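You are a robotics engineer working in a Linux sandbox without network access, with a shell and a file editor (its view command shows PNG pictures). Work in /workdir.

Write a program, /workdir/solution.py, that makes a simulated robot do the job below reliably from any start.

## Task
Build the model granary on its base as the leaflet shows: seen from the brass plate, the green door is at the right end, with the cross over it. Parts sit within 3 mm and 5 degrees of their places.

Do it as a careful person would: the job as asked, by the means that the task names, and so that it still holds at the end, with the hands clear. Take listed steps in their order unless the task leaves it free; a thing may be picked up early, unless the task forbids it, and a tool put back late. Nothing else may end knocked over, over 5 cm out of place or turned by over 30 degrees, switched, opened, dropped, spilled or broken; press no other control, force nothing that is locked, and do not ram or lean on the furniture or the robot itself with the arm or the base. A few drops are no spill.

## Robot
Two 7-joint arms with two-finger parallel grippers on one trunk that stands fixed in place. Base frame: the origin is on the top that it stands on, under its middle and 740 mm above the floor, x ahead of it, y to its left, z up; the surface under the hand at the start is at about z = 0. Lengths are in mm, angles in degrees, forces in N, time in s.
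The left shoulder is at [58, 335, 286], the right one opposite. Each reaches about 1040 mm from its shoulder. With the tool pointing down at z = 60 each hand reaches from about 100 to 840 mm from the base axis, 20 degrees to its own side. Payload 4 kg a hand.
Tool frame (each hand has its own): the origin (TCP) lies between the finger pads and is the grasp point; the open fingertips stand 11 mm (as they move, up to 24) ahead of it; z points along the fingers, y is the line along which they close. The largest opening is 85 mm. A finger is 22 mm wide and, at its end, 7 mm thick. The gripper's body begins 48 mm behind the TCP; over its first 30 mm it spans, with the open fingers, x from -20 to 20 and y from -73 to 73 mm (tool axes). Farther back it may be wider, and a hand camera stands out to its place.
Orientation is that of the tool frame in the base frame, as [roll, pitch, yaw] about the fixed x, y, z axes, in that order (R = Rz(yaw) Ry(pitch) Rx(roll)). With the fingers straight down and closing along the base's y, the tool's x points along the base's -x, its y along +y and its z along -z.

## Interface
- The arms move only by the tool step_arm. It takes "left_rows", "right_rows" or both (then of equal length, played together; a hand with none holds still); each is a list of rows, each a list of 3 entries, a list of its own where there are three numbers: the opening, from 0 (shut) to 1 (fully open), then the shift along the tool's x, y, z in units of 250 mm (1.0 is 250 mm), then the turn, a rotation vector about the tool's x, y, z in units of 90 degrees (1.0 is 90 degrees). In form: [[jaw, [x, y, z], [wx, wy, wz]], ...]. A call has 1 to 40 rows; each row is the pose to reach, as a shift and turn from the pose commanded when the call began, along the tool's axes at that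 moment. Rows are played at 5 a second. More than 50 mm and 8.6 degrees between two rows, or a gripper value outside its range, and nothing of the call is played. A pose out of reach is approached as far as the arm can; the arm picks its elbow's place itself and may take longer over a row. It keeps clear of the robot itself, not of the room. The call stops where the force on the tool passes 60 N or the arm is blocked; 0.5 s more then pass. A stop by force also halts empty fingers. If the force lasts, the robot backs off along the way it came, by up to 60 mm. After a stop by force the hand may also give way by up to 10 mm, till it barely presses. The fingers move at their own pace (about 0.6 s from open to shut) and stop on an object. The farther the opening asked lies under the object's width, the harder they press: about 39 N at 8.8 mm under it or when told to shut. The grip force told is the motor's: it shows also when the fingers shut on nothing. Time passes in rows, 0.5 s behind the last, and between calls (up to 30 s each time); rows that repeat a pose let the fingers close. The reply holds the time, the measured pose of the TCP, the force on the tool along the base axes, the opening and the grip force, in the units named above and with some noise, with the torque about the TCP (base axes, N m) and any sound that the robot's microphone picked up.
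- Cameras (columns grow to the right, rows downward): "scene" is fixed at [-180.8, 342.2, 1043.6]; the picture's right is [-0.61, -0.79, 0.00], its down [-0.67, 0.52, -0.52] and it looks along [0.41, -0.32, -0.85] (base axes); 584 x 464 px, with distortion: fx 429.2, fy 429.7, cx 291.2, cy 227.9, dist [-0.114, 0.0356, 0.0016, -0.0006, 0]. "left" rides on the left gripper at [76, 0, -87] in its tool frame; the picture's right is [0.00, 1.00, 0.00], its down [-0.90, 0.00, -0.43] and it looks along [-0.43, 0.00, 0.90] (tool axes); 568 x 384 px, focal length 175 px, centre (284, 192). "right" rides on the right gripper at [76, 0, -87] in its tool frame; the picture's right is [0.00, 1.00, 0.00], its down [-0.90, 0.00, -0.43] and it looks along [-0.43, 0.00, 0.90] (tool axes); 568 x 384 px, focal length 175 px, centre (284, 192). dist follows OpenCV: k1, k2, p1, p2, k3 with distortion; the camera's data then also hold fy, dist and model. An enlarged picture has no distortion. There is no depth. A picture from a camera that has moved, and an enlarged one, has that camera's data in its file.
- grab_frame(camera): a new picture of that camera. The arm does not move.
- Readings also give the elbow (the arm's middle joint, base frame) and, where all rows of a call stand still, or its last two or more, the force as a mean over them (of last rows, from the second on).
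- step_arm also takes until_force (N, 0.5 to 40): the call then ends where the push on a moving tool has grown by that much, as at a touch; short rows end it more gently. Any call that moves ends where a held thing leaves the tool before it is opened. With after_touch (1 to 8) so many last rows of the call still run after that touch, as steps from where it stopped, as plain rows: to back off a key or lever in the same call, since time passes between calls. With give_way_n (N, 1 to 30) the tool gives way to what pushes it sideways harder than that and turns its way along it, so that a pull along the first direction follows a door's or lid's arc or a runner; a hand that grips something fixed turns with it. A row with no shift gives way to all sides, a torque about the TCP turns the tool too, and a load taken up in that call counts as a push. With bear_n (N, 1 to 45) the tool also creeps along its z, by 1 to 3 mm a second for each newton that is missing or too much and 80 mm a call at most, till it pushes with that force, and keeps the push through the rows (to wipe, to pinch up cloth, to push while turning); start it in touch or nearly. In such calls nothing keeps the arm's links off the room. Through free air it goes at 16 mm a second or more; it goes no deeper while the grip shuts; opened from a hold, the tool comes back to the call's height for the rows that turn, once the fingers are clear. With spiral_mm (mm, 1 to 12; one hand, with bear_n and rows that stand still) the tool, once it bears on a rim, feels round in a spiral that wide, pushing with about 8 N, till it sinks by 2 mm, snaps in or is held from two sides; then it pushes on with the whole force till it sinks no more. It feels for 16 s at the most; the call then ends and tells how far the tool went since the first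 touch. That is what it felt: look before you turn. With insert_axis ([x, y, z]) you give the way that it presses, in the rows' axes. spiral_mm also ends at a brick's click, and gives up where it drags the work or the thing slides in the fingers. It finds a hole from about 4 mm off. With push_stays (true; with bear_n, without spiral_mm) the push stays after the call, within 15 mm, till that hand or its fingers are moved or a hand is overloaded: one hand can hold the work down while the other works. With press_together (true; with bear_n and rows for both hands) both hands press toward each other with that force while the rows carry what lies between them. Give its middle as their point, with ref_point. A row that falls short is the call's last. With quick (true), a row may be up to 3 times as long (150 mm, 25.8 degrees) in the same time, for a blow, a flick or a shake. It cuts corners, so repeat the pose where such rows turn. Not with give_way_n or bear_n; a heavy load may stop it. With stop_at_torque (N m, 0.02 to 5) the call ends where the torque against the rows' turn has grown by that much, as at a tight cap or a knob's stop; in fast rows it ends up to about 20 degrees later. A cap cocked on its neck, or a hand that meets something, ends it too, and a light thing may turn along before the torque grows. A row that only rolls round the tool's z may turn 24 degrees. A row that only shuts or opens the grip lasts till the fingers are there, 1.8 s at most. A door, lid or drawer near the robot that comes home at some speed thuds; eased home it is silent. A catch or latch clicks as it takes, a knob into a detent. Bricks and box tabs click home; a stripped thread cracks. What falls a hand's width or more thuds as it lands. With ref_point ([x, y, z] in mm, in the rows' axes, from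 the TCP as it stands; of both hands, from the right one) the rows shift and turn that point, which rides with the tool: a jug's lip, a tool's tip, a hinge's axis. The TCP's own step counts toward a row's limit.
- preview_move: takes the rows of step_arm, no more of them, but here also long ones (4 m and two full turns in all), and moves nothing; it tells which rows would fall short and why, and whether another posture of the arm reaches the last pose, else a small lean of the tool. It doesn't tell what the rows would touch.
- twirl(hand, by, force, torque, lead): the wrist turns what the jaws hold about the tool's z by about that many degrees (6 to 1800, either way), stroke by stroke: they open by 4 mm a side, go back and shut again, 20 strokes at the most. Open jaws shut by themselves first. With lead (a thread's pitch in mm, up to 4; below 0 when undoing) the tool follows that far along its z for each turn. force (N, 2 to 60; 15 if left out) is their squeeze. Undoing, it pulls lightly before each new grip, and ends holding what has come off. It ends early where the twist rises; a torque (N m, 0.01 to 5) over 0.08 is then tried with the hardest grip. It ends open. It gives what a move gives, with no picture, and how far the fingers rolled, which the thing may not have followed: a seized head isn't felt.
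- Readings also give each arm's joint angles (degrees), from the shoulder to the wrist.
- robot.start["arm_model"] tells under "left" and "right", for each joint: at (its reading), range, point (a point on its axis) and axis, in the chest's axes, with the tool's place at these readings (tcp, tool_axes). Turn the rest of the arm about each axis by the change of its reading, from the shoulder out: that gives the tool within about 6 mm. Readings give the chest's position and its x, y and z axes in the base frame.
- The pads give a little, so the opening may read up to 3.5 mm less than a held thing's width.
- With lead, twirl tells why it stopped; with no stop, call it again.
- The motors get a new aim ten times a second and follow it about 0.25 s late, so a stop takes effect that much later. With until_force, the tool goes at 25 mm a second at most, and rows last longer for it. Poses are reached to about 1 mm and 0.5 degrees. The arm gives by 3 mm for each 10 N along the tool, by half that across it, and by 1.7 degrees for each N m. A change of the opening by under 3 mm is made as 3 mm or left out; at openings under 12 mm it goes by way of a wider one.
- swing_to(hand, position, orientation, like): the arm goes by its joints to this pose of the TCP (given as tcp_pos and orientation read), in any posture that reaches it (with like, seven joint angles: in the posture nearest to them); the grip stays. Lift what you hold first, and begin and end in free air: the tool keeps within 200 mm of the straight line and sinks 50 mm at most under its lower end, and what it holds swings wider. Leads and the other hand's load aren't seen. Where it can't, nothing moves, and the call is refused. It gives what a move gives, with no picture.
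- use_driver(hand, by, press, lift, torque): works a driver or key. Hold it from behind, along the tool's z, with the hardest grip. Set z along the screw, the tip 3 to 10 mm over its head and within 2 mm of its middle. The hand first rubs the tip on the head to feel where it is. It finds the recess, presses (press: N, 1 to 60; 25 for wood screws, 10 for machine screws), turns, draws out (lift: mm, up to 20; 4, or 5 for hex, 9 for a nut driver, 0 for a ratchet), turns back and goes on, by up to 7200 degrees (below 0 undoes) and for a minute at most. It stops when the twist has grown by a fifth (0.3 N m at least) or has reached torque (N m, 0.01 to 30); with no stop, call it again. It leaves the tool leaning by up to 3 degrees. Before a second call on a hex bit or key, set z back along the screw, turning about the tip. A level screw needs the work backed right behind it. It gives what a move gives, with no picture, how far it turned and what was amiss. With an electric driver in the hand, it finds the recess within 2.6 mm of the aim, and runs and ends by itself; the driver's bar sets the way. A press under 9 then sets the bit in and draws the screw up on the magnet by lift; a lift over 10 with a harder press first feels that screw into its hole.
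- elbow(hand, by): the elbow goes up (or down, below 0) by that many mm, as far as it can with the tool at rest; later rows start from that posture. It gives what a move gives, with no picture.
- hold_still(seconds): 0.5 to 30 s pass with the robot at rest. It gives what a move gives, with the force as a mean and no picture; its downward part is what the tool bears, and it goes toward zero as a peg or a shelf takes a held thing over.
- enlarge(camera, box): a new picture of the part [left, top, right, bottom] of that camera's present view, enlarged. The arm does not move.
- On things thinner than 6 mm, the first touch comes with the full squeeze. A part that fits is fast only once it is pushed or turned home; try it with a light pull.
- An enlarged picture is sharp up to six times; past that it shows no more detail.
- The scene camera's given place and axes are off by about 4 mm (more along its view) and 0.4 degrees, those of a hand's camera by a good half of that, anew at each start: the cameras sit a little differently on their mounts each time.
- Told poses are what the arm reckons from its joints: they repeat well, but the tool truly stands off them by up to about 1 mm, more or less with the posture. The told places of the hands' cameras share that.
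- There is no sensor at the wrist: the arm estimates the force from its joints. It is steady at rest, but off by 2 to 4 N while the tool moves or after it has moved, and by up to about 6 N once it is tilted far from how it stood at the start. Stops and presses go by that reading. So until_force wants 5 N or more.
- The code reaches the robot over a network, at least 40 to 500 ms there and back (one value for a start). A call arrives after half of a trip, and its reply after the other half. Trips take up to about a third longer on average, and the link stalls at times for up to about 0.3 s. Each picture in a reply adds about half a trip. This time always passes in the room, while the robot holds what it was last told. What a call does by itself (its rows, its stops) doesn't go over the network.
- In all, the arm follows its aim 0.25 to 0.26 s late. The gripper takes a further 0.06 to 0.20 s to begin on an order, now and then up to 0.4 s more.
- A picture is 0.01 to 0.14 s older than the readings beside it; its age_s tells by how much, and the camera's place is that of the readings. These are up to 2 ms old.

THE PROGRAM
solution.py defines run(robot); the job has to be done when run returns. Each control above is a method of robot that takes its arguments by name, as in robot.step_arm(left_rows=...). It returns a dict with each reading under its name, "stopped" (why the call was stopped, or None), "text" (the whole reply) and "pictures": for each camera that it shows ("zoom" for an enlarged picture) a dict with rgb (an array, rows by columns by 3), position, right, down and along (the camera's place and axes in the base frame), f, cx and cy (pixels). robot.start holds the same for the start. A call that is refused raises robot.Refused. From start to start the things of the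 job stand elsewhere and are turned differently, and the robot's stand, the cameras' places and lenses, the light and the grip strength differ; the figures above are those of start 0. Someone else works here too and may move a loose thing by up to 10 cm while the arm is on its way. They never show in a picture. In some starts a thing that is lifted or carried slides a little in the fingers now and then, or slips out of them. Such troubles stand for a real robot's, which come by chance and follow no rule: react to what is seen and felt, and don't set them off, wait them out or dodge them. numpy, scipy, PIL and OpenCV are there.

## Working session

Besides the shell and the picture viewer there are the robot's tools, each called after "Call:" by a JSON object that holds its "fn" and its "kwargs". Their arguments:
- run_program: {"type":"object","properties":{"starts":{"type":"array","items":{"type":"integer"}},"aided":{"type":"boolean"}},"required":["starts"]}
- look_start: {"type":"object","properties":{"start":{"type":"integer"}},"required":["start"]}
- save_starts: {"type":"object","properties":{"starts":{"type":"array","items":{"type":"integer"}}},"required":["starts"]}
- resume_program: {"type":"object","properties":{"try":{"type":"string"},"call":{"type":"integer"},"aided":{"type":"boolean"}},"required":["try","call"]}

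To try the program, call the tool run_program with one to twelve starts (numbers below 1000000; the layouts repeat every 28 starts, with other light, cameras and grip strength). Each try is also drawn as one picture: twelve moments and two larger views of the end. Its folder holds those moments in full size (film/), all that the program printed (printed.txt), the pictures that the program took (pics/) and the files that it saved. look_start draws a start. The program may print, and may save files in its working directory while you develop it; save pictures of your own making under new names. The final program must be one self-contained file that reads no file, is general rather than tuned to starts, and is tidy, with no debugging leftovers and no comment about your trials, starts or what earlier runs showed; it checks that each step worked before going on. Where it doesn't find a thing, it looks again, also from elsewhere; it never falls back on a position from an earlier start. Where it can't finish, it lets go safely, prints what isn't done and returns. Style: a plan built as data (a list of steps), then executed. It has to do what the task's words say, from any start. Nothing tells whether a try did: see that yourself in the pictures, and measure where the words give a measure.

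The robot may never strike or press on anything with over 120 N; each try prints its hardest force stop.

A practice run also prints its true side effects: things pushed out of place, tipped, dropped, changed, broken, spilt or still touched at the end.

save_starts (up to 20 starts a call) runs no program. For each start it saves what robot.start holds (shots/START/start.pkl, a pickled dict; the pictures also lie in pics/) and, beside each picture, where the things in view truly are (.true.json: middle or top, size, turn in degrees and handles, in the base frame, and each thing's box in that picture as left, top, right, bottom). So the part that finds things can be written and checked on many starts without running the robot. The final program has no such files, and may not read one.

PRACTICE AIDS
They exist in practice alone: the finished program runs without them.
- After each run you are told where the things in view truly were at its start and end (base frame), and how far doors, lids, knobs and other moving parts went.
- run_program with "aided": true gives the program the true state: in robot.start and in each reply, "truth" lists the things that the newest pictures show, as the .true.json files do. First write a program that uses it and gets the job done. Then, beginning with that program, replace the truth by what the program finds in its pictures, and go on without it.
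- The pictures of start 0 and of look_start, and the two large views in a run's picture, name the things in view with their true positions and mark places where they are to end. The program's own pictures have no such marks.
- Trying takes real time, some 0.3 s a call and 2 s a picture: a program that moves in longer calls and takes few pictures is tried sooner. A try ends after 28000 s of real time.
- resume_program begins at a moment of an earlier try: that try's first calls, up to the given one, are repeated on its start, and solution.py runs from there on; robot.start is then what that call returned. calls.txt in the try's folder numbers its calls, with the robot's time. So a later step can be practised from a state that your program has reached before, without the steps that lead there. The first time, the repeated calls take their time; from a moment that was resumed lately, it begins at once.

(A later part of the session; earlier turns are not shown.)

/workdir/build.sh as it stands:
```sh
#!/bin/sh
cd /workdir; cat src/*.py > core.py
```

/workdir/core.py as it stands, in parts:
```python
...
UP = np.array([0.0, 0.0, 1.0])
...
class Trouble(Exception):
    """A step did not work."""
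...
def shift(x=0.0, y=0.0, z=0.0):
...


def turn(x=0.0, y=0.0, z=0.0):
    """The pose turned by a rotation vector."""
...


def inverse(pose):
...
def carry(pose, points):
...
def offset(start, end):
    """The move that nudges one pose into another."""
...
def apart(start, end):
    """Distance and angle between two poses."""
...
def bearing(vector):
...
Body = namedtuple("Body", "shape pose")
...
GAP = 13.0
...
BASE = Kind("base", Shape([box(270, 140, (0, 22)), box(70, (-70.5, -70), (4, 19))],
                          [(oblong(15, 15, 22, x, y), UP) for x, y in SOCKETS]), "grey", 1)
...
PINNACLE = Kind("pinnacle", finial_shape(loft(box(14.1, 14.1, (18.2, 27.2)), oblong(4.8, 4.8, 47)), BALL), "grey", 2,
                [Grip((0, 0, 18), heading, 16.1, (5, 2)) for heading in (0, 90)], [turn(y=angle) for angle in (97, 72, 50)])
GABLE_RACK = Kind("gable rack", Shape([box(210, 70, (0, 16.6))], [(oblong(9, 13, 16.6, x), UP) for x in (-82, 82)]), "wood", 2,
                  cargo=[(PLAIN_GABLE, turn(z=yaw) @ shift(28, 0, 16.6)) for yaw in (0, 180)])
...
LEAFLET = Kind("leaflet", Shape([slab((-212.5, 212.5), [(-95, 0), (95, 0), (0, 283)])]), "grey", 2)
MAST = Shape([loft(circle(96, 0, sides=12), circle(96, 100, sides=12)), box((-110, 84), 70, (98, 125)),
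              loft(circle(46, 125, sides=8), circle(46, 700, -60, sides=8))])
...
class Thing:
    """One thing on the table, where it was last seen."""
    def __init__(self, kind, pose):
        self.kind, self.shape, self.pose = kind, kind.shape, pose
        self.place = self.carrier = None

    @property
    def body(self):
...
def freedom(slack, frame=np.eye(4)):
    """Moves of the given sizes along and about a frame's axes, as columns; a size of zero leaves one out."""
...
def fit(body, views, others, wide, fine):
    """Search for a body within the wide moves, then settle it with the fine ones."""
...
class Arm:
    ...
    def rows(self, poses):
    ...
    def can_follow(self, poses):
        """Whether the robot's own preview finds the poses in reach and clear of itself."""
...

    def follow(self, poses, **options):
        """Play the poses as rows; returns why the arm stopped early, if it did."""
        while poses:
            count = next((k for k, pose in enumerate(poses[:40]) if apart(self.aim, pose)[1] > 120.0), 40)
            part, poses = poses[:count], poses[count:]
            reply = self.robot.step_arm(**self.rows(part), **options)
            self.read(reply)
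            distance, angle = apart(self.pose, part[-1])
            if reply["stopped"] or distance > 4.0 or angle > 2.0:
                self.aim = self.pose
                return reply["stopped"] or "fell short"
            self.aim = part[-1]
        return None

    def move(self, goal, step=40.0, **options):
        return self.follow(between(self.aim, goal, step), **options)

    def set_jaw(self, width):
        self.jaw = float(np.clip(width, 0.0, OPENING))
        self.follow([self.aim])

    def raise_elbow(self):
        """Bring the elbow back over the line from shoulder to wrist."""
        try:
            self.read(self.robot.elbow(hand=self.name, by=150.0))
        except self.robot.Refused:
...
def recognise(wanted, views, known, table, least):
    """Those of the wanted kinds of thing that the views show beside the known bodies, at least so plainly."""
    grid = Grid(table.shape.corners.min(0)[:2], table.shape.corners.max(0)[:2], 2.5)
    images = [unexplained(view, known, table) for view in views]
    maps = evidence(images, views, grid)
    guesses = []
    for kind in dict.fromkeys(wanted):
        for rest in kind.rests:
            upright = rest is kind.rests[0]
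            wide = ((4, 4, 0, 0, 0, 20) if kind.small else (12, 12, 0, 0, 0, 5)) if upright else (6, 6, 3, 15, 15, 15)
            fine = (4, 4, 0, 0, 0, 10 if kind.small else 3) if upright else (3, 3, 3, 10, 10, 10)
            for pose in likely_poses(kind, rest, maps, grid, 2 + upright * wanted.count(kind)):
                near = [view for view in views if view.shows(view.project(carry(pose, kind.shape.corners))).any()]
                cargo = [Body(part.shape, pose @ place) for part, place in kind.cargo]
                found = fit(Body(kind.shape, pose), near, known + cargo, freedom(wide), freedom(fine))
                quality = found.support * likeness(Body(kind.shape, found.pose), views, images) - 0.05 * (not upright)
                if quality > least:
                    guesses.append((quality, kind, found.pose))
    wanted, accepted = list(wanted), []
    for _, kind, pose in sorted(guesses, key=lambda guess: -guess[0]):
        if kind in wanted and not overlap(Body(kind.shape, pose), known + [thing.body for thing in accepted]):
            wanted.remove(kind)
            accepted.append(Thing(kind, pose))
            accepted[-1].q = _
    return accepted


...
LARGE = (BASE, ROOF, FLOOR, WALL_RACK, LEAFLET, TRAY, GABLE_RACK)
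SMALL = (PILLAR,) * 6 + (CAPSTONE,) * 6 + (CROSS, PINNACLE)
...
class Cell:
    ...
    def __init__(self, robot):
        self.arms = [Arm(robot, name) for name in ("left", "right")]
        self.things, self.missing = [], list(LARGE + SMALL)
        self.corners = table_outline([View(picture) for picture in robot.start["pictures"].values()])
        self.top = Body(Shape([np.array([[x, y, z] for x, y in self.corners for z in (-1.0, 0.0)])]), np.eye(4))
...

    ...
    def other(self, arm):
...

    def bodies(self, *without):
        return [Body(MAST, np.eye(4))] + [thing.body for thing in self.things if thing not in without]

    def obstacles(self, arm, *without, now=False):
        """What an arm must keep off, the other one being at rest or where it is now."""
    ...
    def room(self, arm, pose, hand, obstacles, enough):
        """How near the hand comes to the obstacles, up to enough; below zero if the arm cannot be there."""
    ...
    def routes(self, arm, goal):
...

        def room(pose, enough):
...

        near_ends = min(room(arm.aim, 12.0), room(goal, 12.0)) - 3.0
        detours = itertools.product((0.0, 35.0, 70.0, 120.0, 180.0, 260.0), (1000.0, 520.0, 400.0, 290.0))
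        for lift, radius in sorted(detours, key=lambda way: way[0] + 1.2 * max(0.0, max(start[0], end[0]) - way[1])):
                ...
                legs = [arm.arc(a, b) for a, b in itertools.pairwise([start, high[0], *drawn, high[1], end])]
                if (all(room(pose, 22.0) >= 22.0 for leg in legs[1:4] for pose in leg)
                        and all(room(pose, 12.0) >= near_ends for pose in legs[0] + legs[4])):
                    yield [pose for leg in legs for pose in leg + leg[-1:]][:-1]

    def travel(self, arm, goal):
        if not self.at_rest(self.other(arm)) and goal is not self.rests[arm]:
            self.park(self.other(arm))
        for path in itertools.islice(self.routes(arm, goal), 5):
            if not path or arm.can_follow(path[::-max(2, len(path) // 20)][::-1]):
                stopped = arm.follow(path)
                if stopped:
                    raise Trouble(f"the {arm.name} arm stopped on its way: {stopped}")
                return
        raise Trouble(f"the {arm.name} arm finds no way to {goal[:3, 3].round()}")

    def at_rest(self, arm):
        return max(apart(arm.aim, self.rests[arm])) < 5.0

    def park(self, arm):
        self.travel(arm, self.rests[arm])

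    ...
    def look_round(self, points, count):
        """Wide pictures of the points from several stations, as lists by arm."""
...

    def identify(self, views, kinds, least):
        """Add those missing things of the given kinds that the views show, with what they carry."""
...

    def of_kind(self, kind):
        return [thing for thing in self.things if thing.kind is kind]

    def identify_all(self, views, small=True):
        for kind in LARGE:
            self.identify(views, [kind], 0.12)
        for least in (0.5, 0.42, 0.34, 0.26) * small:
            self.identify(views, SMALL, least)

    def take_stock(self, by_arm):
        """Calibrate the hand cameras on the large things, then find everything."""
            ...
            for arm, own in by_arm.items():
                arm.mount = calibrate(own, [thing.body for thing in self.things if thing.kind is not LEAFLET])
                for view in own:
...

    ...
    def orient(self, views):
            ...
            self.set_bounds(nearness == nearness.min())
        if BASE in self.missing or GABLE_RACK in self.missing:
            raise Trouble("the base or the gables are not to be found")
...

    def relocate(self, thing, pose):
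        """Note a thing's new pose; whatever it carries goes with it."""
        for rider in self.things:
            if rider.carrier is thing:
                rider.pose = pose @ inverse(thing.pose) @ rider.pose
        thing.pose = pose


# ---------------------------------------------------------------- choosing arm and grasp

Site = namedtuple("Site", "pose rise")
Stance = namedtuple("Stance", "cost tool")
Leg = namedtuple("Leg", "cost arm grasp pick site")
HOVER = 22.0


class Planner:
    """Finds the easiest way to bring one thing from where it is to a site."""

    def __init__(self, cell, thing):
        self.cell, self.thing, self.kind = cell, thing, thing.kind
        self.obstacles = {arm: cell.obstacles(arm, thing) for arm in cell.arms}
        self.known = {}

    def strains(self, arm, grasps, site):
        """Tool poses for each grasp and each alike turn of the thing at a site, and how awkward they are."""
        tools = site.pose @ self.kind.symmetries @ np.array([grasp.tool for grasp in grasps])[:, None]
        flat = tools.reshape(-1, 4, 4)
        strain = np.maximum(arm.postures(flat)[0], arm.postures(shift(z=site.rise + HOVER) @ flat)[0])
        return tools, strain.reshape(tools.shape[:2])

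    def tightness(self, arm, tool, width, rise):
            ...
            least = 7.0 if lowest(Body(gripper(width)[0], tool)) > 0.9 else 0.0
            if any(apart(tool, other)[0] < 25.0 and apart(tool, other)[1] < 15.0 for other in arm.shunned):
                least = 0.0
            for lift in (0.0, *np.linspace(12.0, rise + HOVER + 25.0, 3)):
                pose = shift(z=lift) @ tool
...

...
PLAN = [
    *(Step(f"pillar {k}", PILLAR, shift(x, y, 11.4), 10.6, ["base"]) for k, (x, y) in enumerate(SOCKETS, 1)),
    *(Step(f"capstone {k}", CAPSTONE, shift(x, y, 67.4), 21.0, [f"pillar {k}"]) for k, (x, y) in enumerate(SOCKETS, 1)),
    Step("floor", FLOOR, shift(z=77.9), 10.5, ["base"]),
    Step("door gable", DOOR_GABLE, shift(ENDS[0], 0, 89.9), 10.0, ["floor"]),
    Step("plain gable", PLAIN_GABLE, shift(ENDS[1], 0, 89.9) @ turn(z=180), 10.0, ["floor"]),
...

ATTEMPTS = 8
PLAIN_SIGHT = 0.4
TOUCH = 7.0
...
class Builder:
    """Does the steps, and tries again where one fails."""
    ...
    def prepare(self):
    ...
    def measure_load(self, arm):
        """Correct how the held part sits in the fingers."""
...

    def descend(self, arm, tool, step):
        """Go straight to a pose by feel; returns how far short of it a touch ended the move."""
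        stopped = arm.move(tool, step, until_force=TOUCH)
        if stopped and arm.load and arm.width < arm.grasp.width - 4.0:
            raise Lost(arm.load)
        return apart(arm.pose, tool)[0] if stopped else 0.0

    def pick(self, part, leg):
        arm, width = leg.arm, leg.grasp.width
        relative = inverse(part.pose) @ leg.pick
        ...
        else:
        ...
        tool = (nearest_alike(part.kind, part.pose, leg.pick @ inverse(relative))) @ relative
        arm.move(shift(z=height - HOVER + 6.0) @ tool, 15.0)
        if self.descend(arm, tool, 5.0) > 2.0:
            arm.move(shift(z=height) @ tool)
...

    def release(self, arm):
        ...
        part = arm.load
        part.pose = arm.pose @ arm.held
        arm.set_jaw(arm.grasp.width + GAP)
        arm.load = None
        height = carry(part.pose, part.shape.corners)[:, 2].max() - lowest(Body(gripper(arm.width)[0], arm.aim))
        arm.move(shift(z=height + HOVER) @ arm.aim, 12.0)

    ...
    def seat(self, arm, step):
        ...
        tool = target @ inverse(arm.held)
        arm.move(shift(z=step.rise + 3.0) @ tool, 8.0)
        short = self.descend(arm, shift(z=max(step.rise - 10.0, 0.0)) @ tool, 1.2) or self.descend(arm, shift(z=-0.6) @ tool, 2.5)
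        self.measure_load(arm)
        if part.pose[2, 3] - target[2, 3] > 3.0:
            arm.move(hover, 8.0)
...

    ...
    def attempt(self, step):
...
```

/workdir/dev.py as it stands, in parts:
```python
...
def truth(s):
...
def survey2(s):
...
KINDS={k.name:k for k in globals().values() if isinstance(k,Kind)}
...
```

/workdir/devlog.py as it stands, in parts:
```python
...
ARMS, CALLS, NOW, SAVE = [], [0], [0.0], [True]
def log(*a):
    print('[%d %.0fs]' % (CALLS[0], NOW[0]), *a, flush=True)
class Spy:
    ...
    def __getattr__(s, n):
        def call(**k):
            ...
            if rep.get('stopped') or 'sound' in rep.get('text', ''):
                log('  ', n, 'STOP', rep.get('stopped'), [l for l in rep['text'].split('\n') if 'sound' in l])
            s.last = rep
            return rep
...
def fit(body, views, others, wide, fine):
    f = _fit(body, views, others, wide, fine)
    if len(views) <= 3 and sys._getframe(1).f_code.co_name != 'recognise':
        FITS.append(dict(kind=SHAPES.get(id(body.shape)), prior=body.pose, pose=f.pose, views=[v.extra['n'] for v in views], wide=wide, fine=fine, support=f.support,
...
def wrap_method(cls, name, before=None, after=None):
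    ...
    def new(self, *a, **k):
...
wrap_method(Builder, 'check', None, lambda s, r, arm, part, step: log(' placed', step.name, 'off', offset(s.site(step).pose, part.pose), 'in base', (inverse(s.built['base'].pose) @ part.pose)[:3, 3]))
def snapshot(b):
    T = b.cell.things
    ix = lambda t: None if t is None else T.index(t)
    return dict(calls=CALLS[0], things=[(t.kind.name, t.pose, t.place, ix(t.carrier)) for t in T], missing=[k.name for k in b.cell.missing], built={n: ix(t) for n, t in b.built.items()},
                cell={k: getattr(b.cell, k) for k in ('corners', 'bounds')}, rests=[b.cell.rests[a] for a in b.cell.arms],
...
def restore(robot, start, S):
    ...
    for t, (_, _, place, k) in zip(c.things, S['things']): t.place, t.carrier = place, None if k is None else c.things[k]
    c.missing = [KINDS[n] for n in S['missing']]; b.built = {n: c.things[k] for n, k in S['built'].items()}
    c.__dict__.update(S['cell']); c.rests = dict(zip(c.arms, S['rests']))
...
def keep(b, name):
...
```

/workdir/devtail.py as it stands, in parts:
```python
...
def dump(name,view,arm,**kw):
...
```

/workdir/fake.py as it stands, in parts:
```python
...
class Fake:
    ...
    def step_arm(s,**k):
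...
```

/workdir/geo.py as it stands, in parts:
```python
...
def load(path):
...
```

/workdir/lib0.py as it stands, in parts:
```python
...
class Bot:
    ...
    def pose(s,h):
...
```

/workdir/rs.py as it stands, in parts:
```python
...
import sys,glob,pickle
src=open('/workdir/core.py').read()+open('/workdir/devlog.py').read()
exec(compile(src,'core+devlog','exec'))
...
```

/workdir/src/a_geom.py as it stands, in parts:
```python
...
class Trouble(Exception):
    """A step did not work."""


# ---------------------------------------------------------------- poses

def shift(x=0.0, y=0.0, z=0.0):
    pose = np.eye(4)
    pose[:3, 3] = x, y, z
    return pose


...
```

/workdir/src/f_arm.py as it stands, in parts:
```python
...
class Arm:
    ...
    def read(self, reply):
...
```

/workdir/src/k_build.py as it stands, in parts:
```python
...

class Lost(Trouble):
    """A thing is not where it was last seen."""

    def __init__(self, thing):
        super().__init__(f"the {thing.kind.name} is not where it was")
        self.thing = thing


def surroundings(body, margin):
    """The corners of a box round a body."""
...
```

```bash
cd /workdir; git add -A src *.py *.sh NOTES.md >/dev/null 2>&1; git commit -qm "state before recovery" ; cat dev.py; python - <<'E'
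import re
def sub(f,a,b,n=1):
    s=open(f).read(); assert s.count(a)>=1,(f,a); open(f,'w').write(s.replace(a,b) if n==0 else s.replace(a,b,n))
sub('src/a_geom.py','''    """A step did not work."""
''','''    """A step did not work."""


class Lost(Trouble):
    """A thing is not where it was last seen."""

    def __init__(self, thing, how="is not where it was"):
        super().__init__(f"the {thing.kind.name} {how}")
        self.thing = thing
''')
sub('src/k_build.py','''class Lost(Trouble):
    """A thing is not where it was last seen."""

    def __init__(self, thing):
        super().__init__(f"the {thing.kind.name} is not where it was")
        self.thing = thing


''','')
E
grep -n "STOP\|TROUBLE" runs/015_start*/printed.txt | cut -c1-220
```

```text
from core import *
import pickle, glob
from scipy.optimize import least_squares
np.set_printoptions(precision=2,suppress=True,linewidth=160)
def loadview(f,mount=np.eye(4)):
    d=pickle.load(open(f,'rb')); P=d['pose']
    v=View(dict(rgb=d['rgb'],right=P[:3,0],down=P[:3,1],along=P[:3,2],position=P[:3,3],f=d['focus'],cx=d['centre'][0]+.5,cy=d['centre'][1]+.5),mount,[Body(s,d['tool']) for s in gripper(d['width'])])
    v.told=P; v.tool=d['tool']; v.name=f.split('/')[-1][:-4]; v.d=d; return v
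def draw(v,bodies,sc=1,others=(),col=(255,0,255),gain=1.0):
    im=cv2.resize(v.rgb,None,fx=sc,fy=sc,interpolation=cv2.INTER_CUBIC) if sc!=1 else v.rgb.copy()
    if gain!=1: im=np.clip(im*float(gain),0,255).astype(np.uint8)
    for b in bodies:
        P,_=edge_points(b,v,[o for o in bodies if o is not b]+list(others),5.0/sc)
        for u in v.project(P): cv2.circle(im,tuple(np.round(((u+.5)*sc-.5)*8).astype(int)),5,col,-1,cv2.LINE_AA,3)
    cv2.putText(im,getattr(v,'name',''),(3,14),0,.5,(255,255,0),1)
    return im
def sheet(ims,n,out='v/a.png',sc=1):
    ims=list(ims)
    while len(ims)%n: ims.append(ims[0]*0)
    im=np.vstack([np.hstack(ims[i:i+n]) for i in range(0,len(ims),n)])
    if sc!=1: im=cv2.resize(im,None,fx=sc,fy=sc,interpolation=cv2.INTER_AREA)
    cv2.imwrite(out,im[...,::-1])
def vray(v,u,w): return unit(v.pose[:3,:3]@np.array([(u-v.centre[0])/v.focus,(w-v.centre[1])/v.focus,1]))
def vonz(v,u,w,z): d=vray(v,u,w); return v.eye+d*(z-v.eye[2])/d[2]
def vtri(*obs):
    A=np.zeros((3,3)); b=np.zeros(3)
    for v,u,w in obs:
        d=vray(v,u,w); M=np.eye(3)-np.outer(d,d); A+=M; b+=M@v.eye
    return np.linalg.solve(A,b)
def ba(fn,par,pose,views,slack=(1,1,0,0,0,1),mount=None,fixed=(),reaches=(10,6,4,3),pervis=0.4,others=()):
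    """fit shape parameters, pose, (mount) and a small offset per camera pose"""
    par=dict(par); keys=[k for k in par if k not in fixed]; ax=freedom(slack,pose)
    groups=sorted({tuple(v.tool[:3,3].round(0)) for v in views}); gi=[groups.index(tuple(v.tool[:3,3].round(0))) for v in views]
    base=[v.told if mount is not None else v.pose.copy() for v in views]
    x0=np.concatenate([[par[k] for k in keys],np.zeros(ax.shape[1]),np.zeros(6),np.zeros(3*len(groups))]); x=x0.copy()
    n1=len(keys); n2=n1+ax.shape[1]; cache={}
    def state(x):
        key=tuple(x[:n1])
        if key not in cache: cache[key]=fn(**{**par,**dict(zip(keys,x[:n1]))})
        M=nudge(np.eye(4),x[n2:n2+6]) if mount is not None else np.eye(4)
        for v,b,g in zip(views,base,gi):
            v.pose=shift(*x[n2+6+3*g:n2+9+3*g])@b@M; v.eye=v.pose[:3,3]
        return Body(cache[key],nudge(pose,ax@x[n1:n2])),M
    for reach in reaches:
        body,_=state(x); meas=[]
        for v in views:
            t=trace(body,v,list(others),reach,9.0)
            if t is None: meas.append(None); continue
            o,m=nearest_edges(t); k=m>.3
            meas.append((t.pixels[k]+t.normals[k]*o[k,None],t.points[k],np.sqrt(m[k]),t.normals[k]))
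        def res(x):
            body,_=state(x); E=carry(body.pose,body.shape.edges[:,:2]); out=[]
            for v,m in zip(views,meas):
                if m is None or not len(m[0]): continue
                px,P,w,nr=m; d=E[:,1]-E[:,0]; Q=v.project(E); dq=unit(Q[:,1]-Q[:,0])
                t=np.clip(((P[:,None]-E[:,0])*d).sum(2)/(d*d).sum(1),0,1)
                dist=np.linalg.norm(P[:,None]-E[:,0]-t[...,None]*d,axis=2)+5*np.abs(nr@dq.T)
                e=dist.argmin(1); n=dq[e]@np.array([[0,1],[-1,0.]]); n*=np.sign((n*nr).sum(1))[:,None]
                out.append(((px-Q[e,0])*n).sum(1)*w)
            out+= [(x[:n1]-x0[:n1])/10,x[n2:n2+6]/[3,3,3,.3,.3,.3],x[n2+6:]/pervis*3]
            return np.concatenate(out)
        for it in range(4):
            r=res(x); J=np.stack([(res(x+1e-2*e)-r)/1e-2 for e in np.eye(len(x))],1); J[np.abs(J)>60]=0
            w=1/(1+(r/(reach/4))**2); npri=len(x)-ax.shape[1]; w[-npri:]=1
            x=x-np.linalg.solve((J.T*w)@J+1e-3*np.eye(len(x)),(J.T*w)@r)
    body,M=state(x); par.update(zip(keys,x[:n1]))
    print({k:round(float(v),2) for k,v in par.items()}); print('pose',body.pose[:3,3],offset(np.eye(4),body.pose)[3:],'medres',np.median(np.abs(r)).round(2),'view offs rms',x[n2+6:].std().round(2))
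    if mount is not None: print('mount',x[n2:n2+6], 'offs',x[n2+6:])
    return par,body,M
def toview(d,mount=np.eye(4)):
    P=d['pose']; v=View(dict(rgb=d['rgb'],right=P[:3,0],down=P[:3,1],along=P[:3,2],position=P[:3,3],f=d['focus'],cx=d['centre'][0]+.5,cy=d['centre'][1]+.5),mount,[Body(s,d['tool']) for s in gripper(d['width'])])
    v.tool=d['tool']; v.d=d; v.hand=d['hand']; v.name=d['hand']; return v
def survey(s):
    D=pickle.load(open(sorted(glob.glob(f'runs/*_start{s}/survey.pkl'))[-1],'rb'))
    return [toview(d) for d in D if 'fingers' not in d],[toview(d) for d in D if 'fingers' in d]
def truth(s):
    import json
    return json.load(open(glob.glob(f'shots/{s%28}/pics/*scene.true.json')[0]))['things']
def survey2(s):
    "fake cell and the views of a saved first survey"
    import fake
    D=pickle.load(open(sorted(glob.glob(f'runs/*_start{s}/survey2.pkl'))[-1],'rb'))
    r=fake.Fake(s); r.start=D['start']; r.state=dict(r.start); c=Cell(r); r.cell=c
    W={a:[] for a in c.arms}
    for d in D['views']:
        v=toview(d)
        for a,(p,e,w) in zip(c.arms,d['arms']): a.pose,a.elbow,a.width=p,e,w
        c.screened(v); W[[a for a in c.arms if a.name==d['hand']][0]].append(v)
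    return r,c,W
KINDS={k.name:k for k in globals().values() if isinstance(k,Kind)}
def loadfound(s):
    r,c,W=survey2(s); T,M=pickle.load(open(f'/tmp/found{s}.pkl','rb'))
    c.things=[Thing(KINDS[n],p) for n,p in T]
    for a,m in zip(c.arms,M):
        a.mount=m; a.tint=table_tint(W[a])
        for v in W[a]: v.remount(m); v.tint=a.tint
    return r,c,W
def mosaic(c,V,level=5,cell=1.25):
    g=Grid(c.corners.min(0),c.corners.max(0),cell); acc=0; w=0
    for v in V:
        ok=(~ndimage.binary_dilation(v.silhouette(v.screens),iterations=3)).astype(np.float32)
        wt=g.rectify(v,ok,level)*( (v.eye[2]/np.linalg.norm(np.dstack([g.points-v.eye[:2],np.full(g.points.shape[:2],v.eye[2])]),axis=2))**20)
        acc=acc+g.rectify(v,v.rgb.astype(np.float32),level)*wt[...,None]; w=w+wt
    im=np.clip(acc/(w[...,None]+1e-9),0,255).astype(np.uint8).copy()
    for th in c.things:
        p=((carry(th.pose,th.shape.corners)[:,:2]-g.low)/cell).astype(np.int32); cv2.polylines(im,[cv2.convexHull(p)],True,(255,0,255),1)
    return np.ascontiguousarray(im.transpose(1,0,2)[::-1,::-1])
def runview(run,n,screens=3):
    d=pickle.load(open(f'{run}/views/{n:04d}.pkl','rb')); d['rgb']=cv2.imdecode(d['jpg'],-1); v=toview(d,d['mount']); v.tint=d['tint']; v.name=f"{n} {d['hand']}"
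    if d['load'] and screens>2: v.screens.append(Body(KINDS[d['load'][0]].shape,d['tool']@d['load'][1]))
    return v
def showfits(run,ids,cols=3,gain=1.3,prior=False,sc=1):
    F=pickle.load(open(f'{run}/fits.pkl','rb')); ims=[]
    for i in ids:
        f=F[i]
        for n,k in zip(f['views'],f['screens']):
            v=runview(run,n,k); v.name=f"#{i} {v.name} {f['kind']} su {f['support']:.2f}"
            ims.append(draw(v,[Body(KINDS[f['kind']].shape,f['prior' if prior else 'pose'])],others=[Body(KINDS[a].shape,b) for a,b in f['others']],gain=gain))
    sheet(ims,min(cols,len(ims)),sc=sc)
runs/015_start0/printed.txt:10:[96 134s]    step_arm STOP stopped in row 7 (left hand): the force on the tool changed by as much as was asked; the commanded pose now lies on the row's line, as far along as the tool got [
runs/015_start0/printed.txt:13:[98 135s] TROUBLE the pillar does not go in
runs/015_start0/printed.txt:36:[144 179s] TROUBLE the left arm finds no way to [ 216. -261.  123.]
runs/015_start0/printed.txt:38:[148 182s] TROUBLE the left arm finds no way to [ 216. -261.  123.]
runs/015_start11/printed.txt:4:[80 153s] TROUBLE the left arm finds no way to [ 115. -202.  123.]
runs/015_start11/printed.txt:6:[84 157s] TROUBLE the left arm finds no way to [ 115. -202.  123.]
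runs/015_start15/printed.txt:33:[146 243s]    step_arm STOP stopped in row 2 (right hand): the held thing left the tool; the commanded pose is now the measured one []
runs/015_start15/printed.txt:36:[147 243s] TROUBLE the pillar does not sit in the fingers as it should
runs/015_start15/printed.txt:40:[155 254s] TROUBLE the pillar does not sit in the fingers as it should
runs/015_start2/printed.txt:10:[98 138s]    step_arm STOP stopped in row 10 (right hand): the force on the tool changed by as much as was asked; the commanded pose now lies on the row's line, as far along as the tool got
runs/015_start2/printed.txt:13:[100 140s] TROUBLE the pillar does not go in
runs/015_start2/printed.txt:42:[169 224s]    step_arm STOP stopped in row 9 (right hand): the force on the tool changed by as much as was asked; the commanded pose now lies on the row's line, as far along as the tool got
runs/015_start2/printed.txt:45:[171 225s] TROUBLE the pillar does not go in
runs/015_start2/printed.txt:55:[188 245s] TROUBLE the right arm stopped on its way: fell short
runs/015_start2/printed.txt:62:[202 264s] TROUBLE the pillar does not sit in the fingers as it shouldbash: git: command not found
```

```bash
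cd /workdir; mkdir -p bak; tar czf bak/src_$(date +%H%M).tgz src devlog.py dev.py; cat > ed.py <<'E'
def sub(f,a,b,n=1):
    f=f if '/' in f or f.endswith('.py') else __import__('glob').glob(f'/workdir/src/{f}_*.py')[0]
    s=open(f).read(); assert s.count(a)>=1,(f,a); assert n!=1 or s.count(a)==1,('many',f,a); open(f,'w').write(s.replace(a,b))
def func(f,name,new):
    "replace a def (method or function) by name"
    import re
    f=__import__('glob').glob(f'/workdir/src/{f}_*.py')[0]; L=open(f).read().split('\n')
    i=[k for k,l in enumerate(L) if re.match(r'\s*(def|class) %s[(:]'%name,l)]; assert len(i)==1,(name,i); i=i[0]
    ind=len(L[i])-len(L[i].lstrip()); j=i+1
    while j<len(L) and (not L[j].strip() or len(L[j])-len(L[j].lstrip())>ind): j+=1
    while not L[j-1].strip(): j-=1
    if new is None:
        while j<len(L) and not L[j].strip(): j+=1
    open(f,'w').write('\n'.join(L[:i]+([] if new is None else new.strip('\n').split('\n'))+L[j:]))
E
python - <<'E'
from ed import *
sub('c','''        self.place = self.carrier = None
''','''        self.place = self.carrier = None
        self.lost = False
''')
func('f','follow','''
    def follow(self, poses, **options):
        """Play the poses as rows; returns why the arm stopped early, if it did."""
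        while poses:
            count = next((k for k, pose in enumerate(poses[:40]) if apart(self.aim, pose)[1] > 120.0), 40)
            part, poses = poses[:count], poses[count:]
            reply = self.robot.step_arm(**self.rows(part), **options)
            self.read(reply)
            distance, angle = apart(self.pose, part[-1])
            stopped = reply["stopped"] or ("fell short" if distance > 4.0 or angle > 2.0 else None)
            self.aim = self.pose if stopped or options.get("bear_n") else part[-1]
            self.watch_load(stopped)
            if stopped:
                return stopped
        return None

    def watch_load(self, stopped):
        """Keep up with where the held part is, and notice if it has gone."""
        if self.load:
            part = self.load
            part.pose = self.pose @ self.held
            if self.width < self.grasp.width - 4.0 or "left the tool" in (stopped or ""):
                self.load = None
                raise Lost(part, "slipped out of the fingers")
''')
sub('f','''    def set_jaw(self, width):''','''    def home_in(self, goal, step=8.0):
        """Move to a pose, and take up what the readings then show to be left."""
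        for _ in range(5):
            self.move(goal, step)
            error = offset(self.pose, goal)
            if np.abs(error[:2] @ self.level_axes()).max() < 0.55 and np.abs(error[3:]).max() < 0.45:
                return
            self.aim = self.pose

    def level_axes(self):
        """The line of closing and the one across it, on the table's plane."""
        return turn(z=bearing(self.pose[:, 1]))[:2, :2]

    def set_jaw(self, width):''')
sub('g','''            accepted[-1].q = _
''','')
# cell: persistent things
sub('h','''        self.things, self.missing = [], list(LARGE + SMALL)
        self.corners''','''        self.things = []
        self.corners''')
func('h','bodies','''
    def bodies(self, *without):
        return [Body(MAST, np.eye(4))] + [thing.body for thing in self.things if thing not in without and not thing.lost]
''')
func('h','identify','''
    def forget_all(self):
        """Begin with the whole kit, none of it found yet."""
        self.things = [Thing(kind, np.eye(4)) for kind in LARGE + SMALL]
        for carrier in list(self.things):
            for kind, place in carrier.kind.cargo:
                self.things.append(Thing(kind, place))
                self.things[-1].carrier = carrier
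            self.mark(carrier, lost=True)

    def riders(self, thing):
        return [rider for rider in self.things if rider.carrier is thing]

    def mark(self, thing, lost):
        for one in [thing] + self.riders(thing):
            one.lost = lost

    def identify(self, views, kinds, least):
        """Note where the views show lost things of the given kinds."""
        wanted = [thing for thing in self.things if thing.lost and thing.carrier is None and thing.kind in kinds]
        known = self.bodies() + [Body(arm.column, np.eye(4)) for arm in self.arms]
        for found in recognise([thing.kind for thing in wanted], views, known, self.top, least) if wanted else ():
            thing = next(thing for thing in wanted if thing.lost and thing.kind is found.kind)
            halves = [found.pose, found.pose @ turn(z=180.0)]
            self.relocate(thing, min(halves, key=lambda pose: apart(pose, thing.pose)[1]))
            self.mark(thing, lost=False)
''')
func('h','of_kind','''
    def of_kind(self, kind):
        return [thing for thing in self.things if thing.kind is kind and not thing.lost]
''')
sub('h','for least in (0.5, 0.42, 0.34, 0.26) * small:','for least in (0.5, 0.42, 0.34, 0.26, 0.15) * small:')
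sub('h','''            self.things, self.missing = [], list(LARGE + SMALL)
            self.identify_all''','''            self.forget_all()
            self.identify_all''')
sub('h','if thing.kind is not LEAFLET])','if thing.kind is not LEAFLET and not thing.lost])')
sub('h','if BASE in self.missing or GABLE_RACK in self.missing:','if not (self.of_kind(BASE) and self.of_kind(GABLE_RACK)):')
func('h','relocate','''
    def relocate(self, thing, pose):
        """Note a thing's new pose; whatever it carries goes with it."""
        for rider in self.riders(thing):
            rider.pose = pose @ inverse(thing.pose) @ rider.pose
        thing.pose = pose

    def review(self, views):
        """Count as lost whatever the views should show plainly and do not."""
        loads = [arm.load for arm in self.arms]
        for thing in self.things:
            if not (thing.lost or thing in loads or thing.kind is LEAFLET):
                found = fit(thing.body, views, self.bodies(thing, *loads), None, freedom((2, 2, 1, 0, 0, 1)))
                if found.count > 25 and found.support < 0.25:
                    thing.carrier = None
                    self.mark(thing, lost=True)

    def search(self, thing):
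        """Look for a lost thing, first round where it was and then farther off."""
        self.mark(thing, lost=True)
        spots = self.spots(30.0)
        for radius, count in ((110.0, 4), (250.0, 6), (2000.0, 15)):
            near = np.linalg.norm(spots[:, :2] - thing.pose[:2, 3], axis=1) < radius + thing.shape.radius
            views = sum(self.look_round(spots[near], count).values(), [])
            self.review(views)
            self.identify_all(views)
            if not thing.lost:
                return
        raise Trouble(f"the {thing.kind.name} is nowhere to be seen")
''')
sub('h','''        near_ends = min(room(arm.aim, 12.0), room(goal, 12.0)) - 3.0
''','''        at_ends = min(room(arm.aim, 25.0), room(goal, 25.0)) - 3.0
''')
sub('h','''                if (all(room(pose, 22.0) >= 22.0 for leg in legs[1:4] for pose in leg)
                        and all(room(pose, 12.0) >= near_ends for pose in legs[0] + legs[4])):''',
'''                aloft = 22.0 if lift < 100.0 else max(at_ends, 10.0)
                if (all(room(pose, aloft) >= aloft for leg in legs[1:4] for pose in leg)
                        and all(room(pose, 12.0) >= min(at_ends, 9.0) for pose in legs[0] + legs[4])):''')
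func('h','travel','''
    def travel(self, arm, goal):
        if not self.at_rest(self.other(arm)) and goal is not self.rests[arm]:
            self.park(self.other(arm))
        for _ in range(3):
            routes = itertools.islice(self.routes(arm, goal), 5)
            path = next((path for path in routes if not path or arm.can_follow(path[::-max(2, len(path) // 20)][::-1])), None)
            if path is None:
                break
            stopped = arm.follow(path)
            if not stopped:
                return
            arm.move(shift(z=30.0) @ arm.aim)
        arm.shunned.append(goal)
        raise Trouble(f"the {arm.name} arm finds no way to {goal[:3, 3].round()}")
''')
sub('i','''        return tools, strain.reshape(tools.shape[:2])''','''        strain += (np.maximum(-arm.side * flat[:, 1, 3] - 40.0, 0.0) / 110.0) ** 2
        for shunned in arm.shunned:
            near = np.linalg.norm(flat[:, :2, 3] - shunned[:2, 3], axis=1) < 70.0
            strain += near * np.where(np.einsum("kij,ij->k", flat[:, :3, :3], shunned[:3, :3]) > 2.9, 30.0, 3.0)
        return tools, strain.reshape(tools.shape[:2])''')
sub('i','''            if any(apart(tool, other)[0] < 25.0 and apart(tool, other)[1] < 15.0 for other in arm.shunned):
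                least = 0.0
''','')
# builder
func('k','descend','''
    def descend(self, arm, tool, step):
        """Go straight to a pose by feel; returns how far short of it a touch ended the move."""
        return apart(arm.pose, tool)[0] if arm.move(tool, step, until_force=TOUCH) else 0.0

    def feel_for_hole(self, arm):
        """Bear lightly on the rim, and let the part find its hole."""
        arm.follow([arm.aim] * 2, bear_n=8.0, spiral_mm=2.5, insert_axis=(-UP @ arm.aim[:3, :3]).tolist())
''')
sub('k','''        arm.move(shift(z=height - HOVER + 6.0) @ tool, 15.0)
''','''        arm.home_in(shift(z=height - HOVER + 6.0) @ tool, 15.0)
''')
sub('k','''        part.pose = arm.pose @ arm.held
        arm.set_jaw(arm.grasp.width + GAP)
        arm.load = None
''','''        arm.load = None
        arm.set_jaw(arm.grasp.width + GAP)
''')
sub('k','''        arm.move(shift(z=step.rise + 3.0) @ tool, 8.0)
        short = self.descend(arm, shift(z=max(step.rise - 10.0, 0.0)) @ tool, 1.2) or self.descend(arm, shift(z=-0.6) @ tool, 2.5)
        self.measure_load(arm)
''','''        arm.home_in(shift(z=step.rise + 3.0) @ tool)
        if self.descend(arm, shift(z=max(step.rise - 10.0, 0.0)) @ tool, 1.2) or self.descend(arm, shift(z=-0.6) @ tool, 2.5):
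            self.measure_load(arm)
            if part.pose[2, 3] - target[2, 3] > 1.5:
                self.feel_for_hole(arm)
        self.measure_load(arm)
''')
open('src/k_build.py','a').write('''
    def recover(self, thing):
        """Find a thing again after it slipped or was moved."""
        for arm in self.cell.arms:
            if not (arm.load or self.cell.at_rest(arm)):
                arm.set_jaw(arm.width + GAP)
                arm.move(shift(z=40.0) @ arm.aim, 12.0)
        self.cell.search(thing.carrier or thing)

    def do(self, step):
        lost = None
        for _ in range(ATTEMPTS):
            try:
                if lost:
                    thing, lost = lost, None
                    self.recover(thing)
                return self.attempt(step)
            except Trouble as trouble:
                print(f"{step.name}: {trouble}")
                lost = getattr(trouble, "thing", None)
        raise Trouble(f"{step.name} is not in place")
''')
# devlog
sub('devlog.py','''def log(*a):
    print('[%d %.0fs]' % (CALLS[0], NOW[0]), *a, flush=True)''','''_print, SUMMARY = print, []
def log(*a):
    with open('log.txt', 'a') as f: _print('[%d %.0fs]' % (CALLS[0], NOW[0]), *a, file=f)
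def print(*a):
    log('PRINT', *a); SUMMARY.append('%d:' % CALLS[0] + ' '.join(map(str, a)).replace('the ', '')[:60])''')
sub('devlog.py','''rep.get('stopped'), [l for l in rep['text'].split('\\n') if 'sound' in l])''','''(rep.get('stopped') or '')[:110], [l for l in rep['text'].split('\\n') if 'sound' in l])
            if k.get('bear_n'): log('   BEAR', {a: b for a, b in rep.items() if not a.startswith(('left_', 'right_', 'chest')) and a not in ('text', 'pictures', 'truth', 'time')})
            if n == 'preview_move' and any('short' in a for a in rep): log('   preview', rep['text'][:260].replace('\\n', ' | '))
            with open('replies.txt', 'a') as f: _print('#%d' % CALLS[0], n, {a: (len(b) if a.endswith('rows') else b) for a, b in k.items()}, rep.get('text'), file=f)''')
sub('devlog.py',"sys._getframe(1).f_code.co_name != 'recognise'","sys._getframe(1).f_code.co_name not in ('recognise', 'review')")
sub('devlog.py','''(t.kind.name, t.pose, t.place, ix(t.carrier)) for t in T], missing=[k.name for k in b.cell.missing],''','''(t.kind.name, t.pose, t.place, ix(t.carrier)) for t in T], lost=[t.lost for t in T],''')
sub('devlog.py','''c.missing = [KINDS[n] for n in S['missing']]; b.built''','''[setattr(t, 'lost', l) for t, l in zip(c.things, S['lost'])]; b.built''')
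sub('devlog.py','''def snapshot(b):''','''wrap_method(Arm, 'home_in', None, lambda s, r, goal, *a: log('   home_in err', offset(goal, s.pose)))
wrap_method(Arm, 'watch_load', lambda s, stopped: log('   SLIP', s.load.kind.name, 'at', (s.pose @ s.held)[:3, 3], 'width %.1f' % s.width) if s.load and (s.width < s.grasp.width - 4 or 'left the tool' in (stopped or '')) else None)
wrap_method(Cell, 'search', lambda s, t: log(' search', t.kind.name, t.pose[:3, 3]), lambda s, r, t: log(' found', t.kind.name, t.pose[:3, 3], 'up', t.pose[:3, 2], 'lost', [t.kind.name for t in s.things if t.lost]))
wrap_method(Builder, 'attempt', lambda s, step: (keep(s, step.name), log('STEP', step.name)))
wrap_method(Builder, 'recover', lambda s, thing: keep(s, 'recover'))
def snapshot(b):''')
E
cat > e10.py <<'E'
def run(robot):
    robot=Spy(robot); pickle.dump(robot.start,open('start.pkl','wb'))
    b=Builder(robot)
    try:
        b.prepare(); log('missing',[t.kind.name for t in b.cell.things if t.lost],[offset(np.eye(4),a.mount) for a in b.cell.arms])
        for st in PLAN: b.do(st)
    except Trouble as t: print('GAVE UP',t)
    except Exception: print('CRASH'); log(traceback.format_exc())
    keep(b,'end'); _print('built',len(b.built)-1,'t %.0f'%NOW[0],' | '.join(SUMMARY)[-500:])
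E
sed -i 's/^ATTEMPTS = 8/ATTEMPTS = 4/' src/k_build.py
sh build.sh; cat core.py devlog.py e10.py > solution.py; python -m pyflakes core.py 2>&1 | head; 
cat > t11.py <<'E'
from dev import *
import sys,time
for s in map(int,sys.argv[1:]):
    r,c,W=survey2(s); V=sum(W.values(),[]); t=time.time()
    c.take_stock(W)
    print('start',s,'%.1f'%(time.time()-t),'missing',[t.kind.name for t in c.things if t.lost],[offset(np.eye(4),a.mount) for a in W])
    T=truth(s); 
    for th in c.things:
        m=carry(th.pose,th.shape.centre)
        d,n=min([(np.linalg.norm(np.array(x['centre'])-m),x['name']) for x in T])
        if 2.5<d<40 or th.pose[2,2]<.99 or th.kind is PINNACLE: print('   %-12s'%(th.kind.name),m.round(0),round(bearing(th.pose[:,0])),'up %.2f'%th.pose[2,2],'%.1f %s'%(d,n) if d<40 else '')
    pickle.dump(([(th.kind.name,th.pose) for th in c.things],[a.mount for a in c.arms]),open(f'/tmp/found{s}.pkl','wb'))
E
python t11.py 0
```

```text
python3.13: No module named pyflakes
start 0 38.2 missing [] [array([ 0.83, -0.65, -1.46, -0.15, -0.04,  0.17]), array([-1.48, -0.12,  0.59, -0.04, -0.03, -0.18])]
   pinnacle     [ 682. -646.   27.] 68 up 1.00 
```

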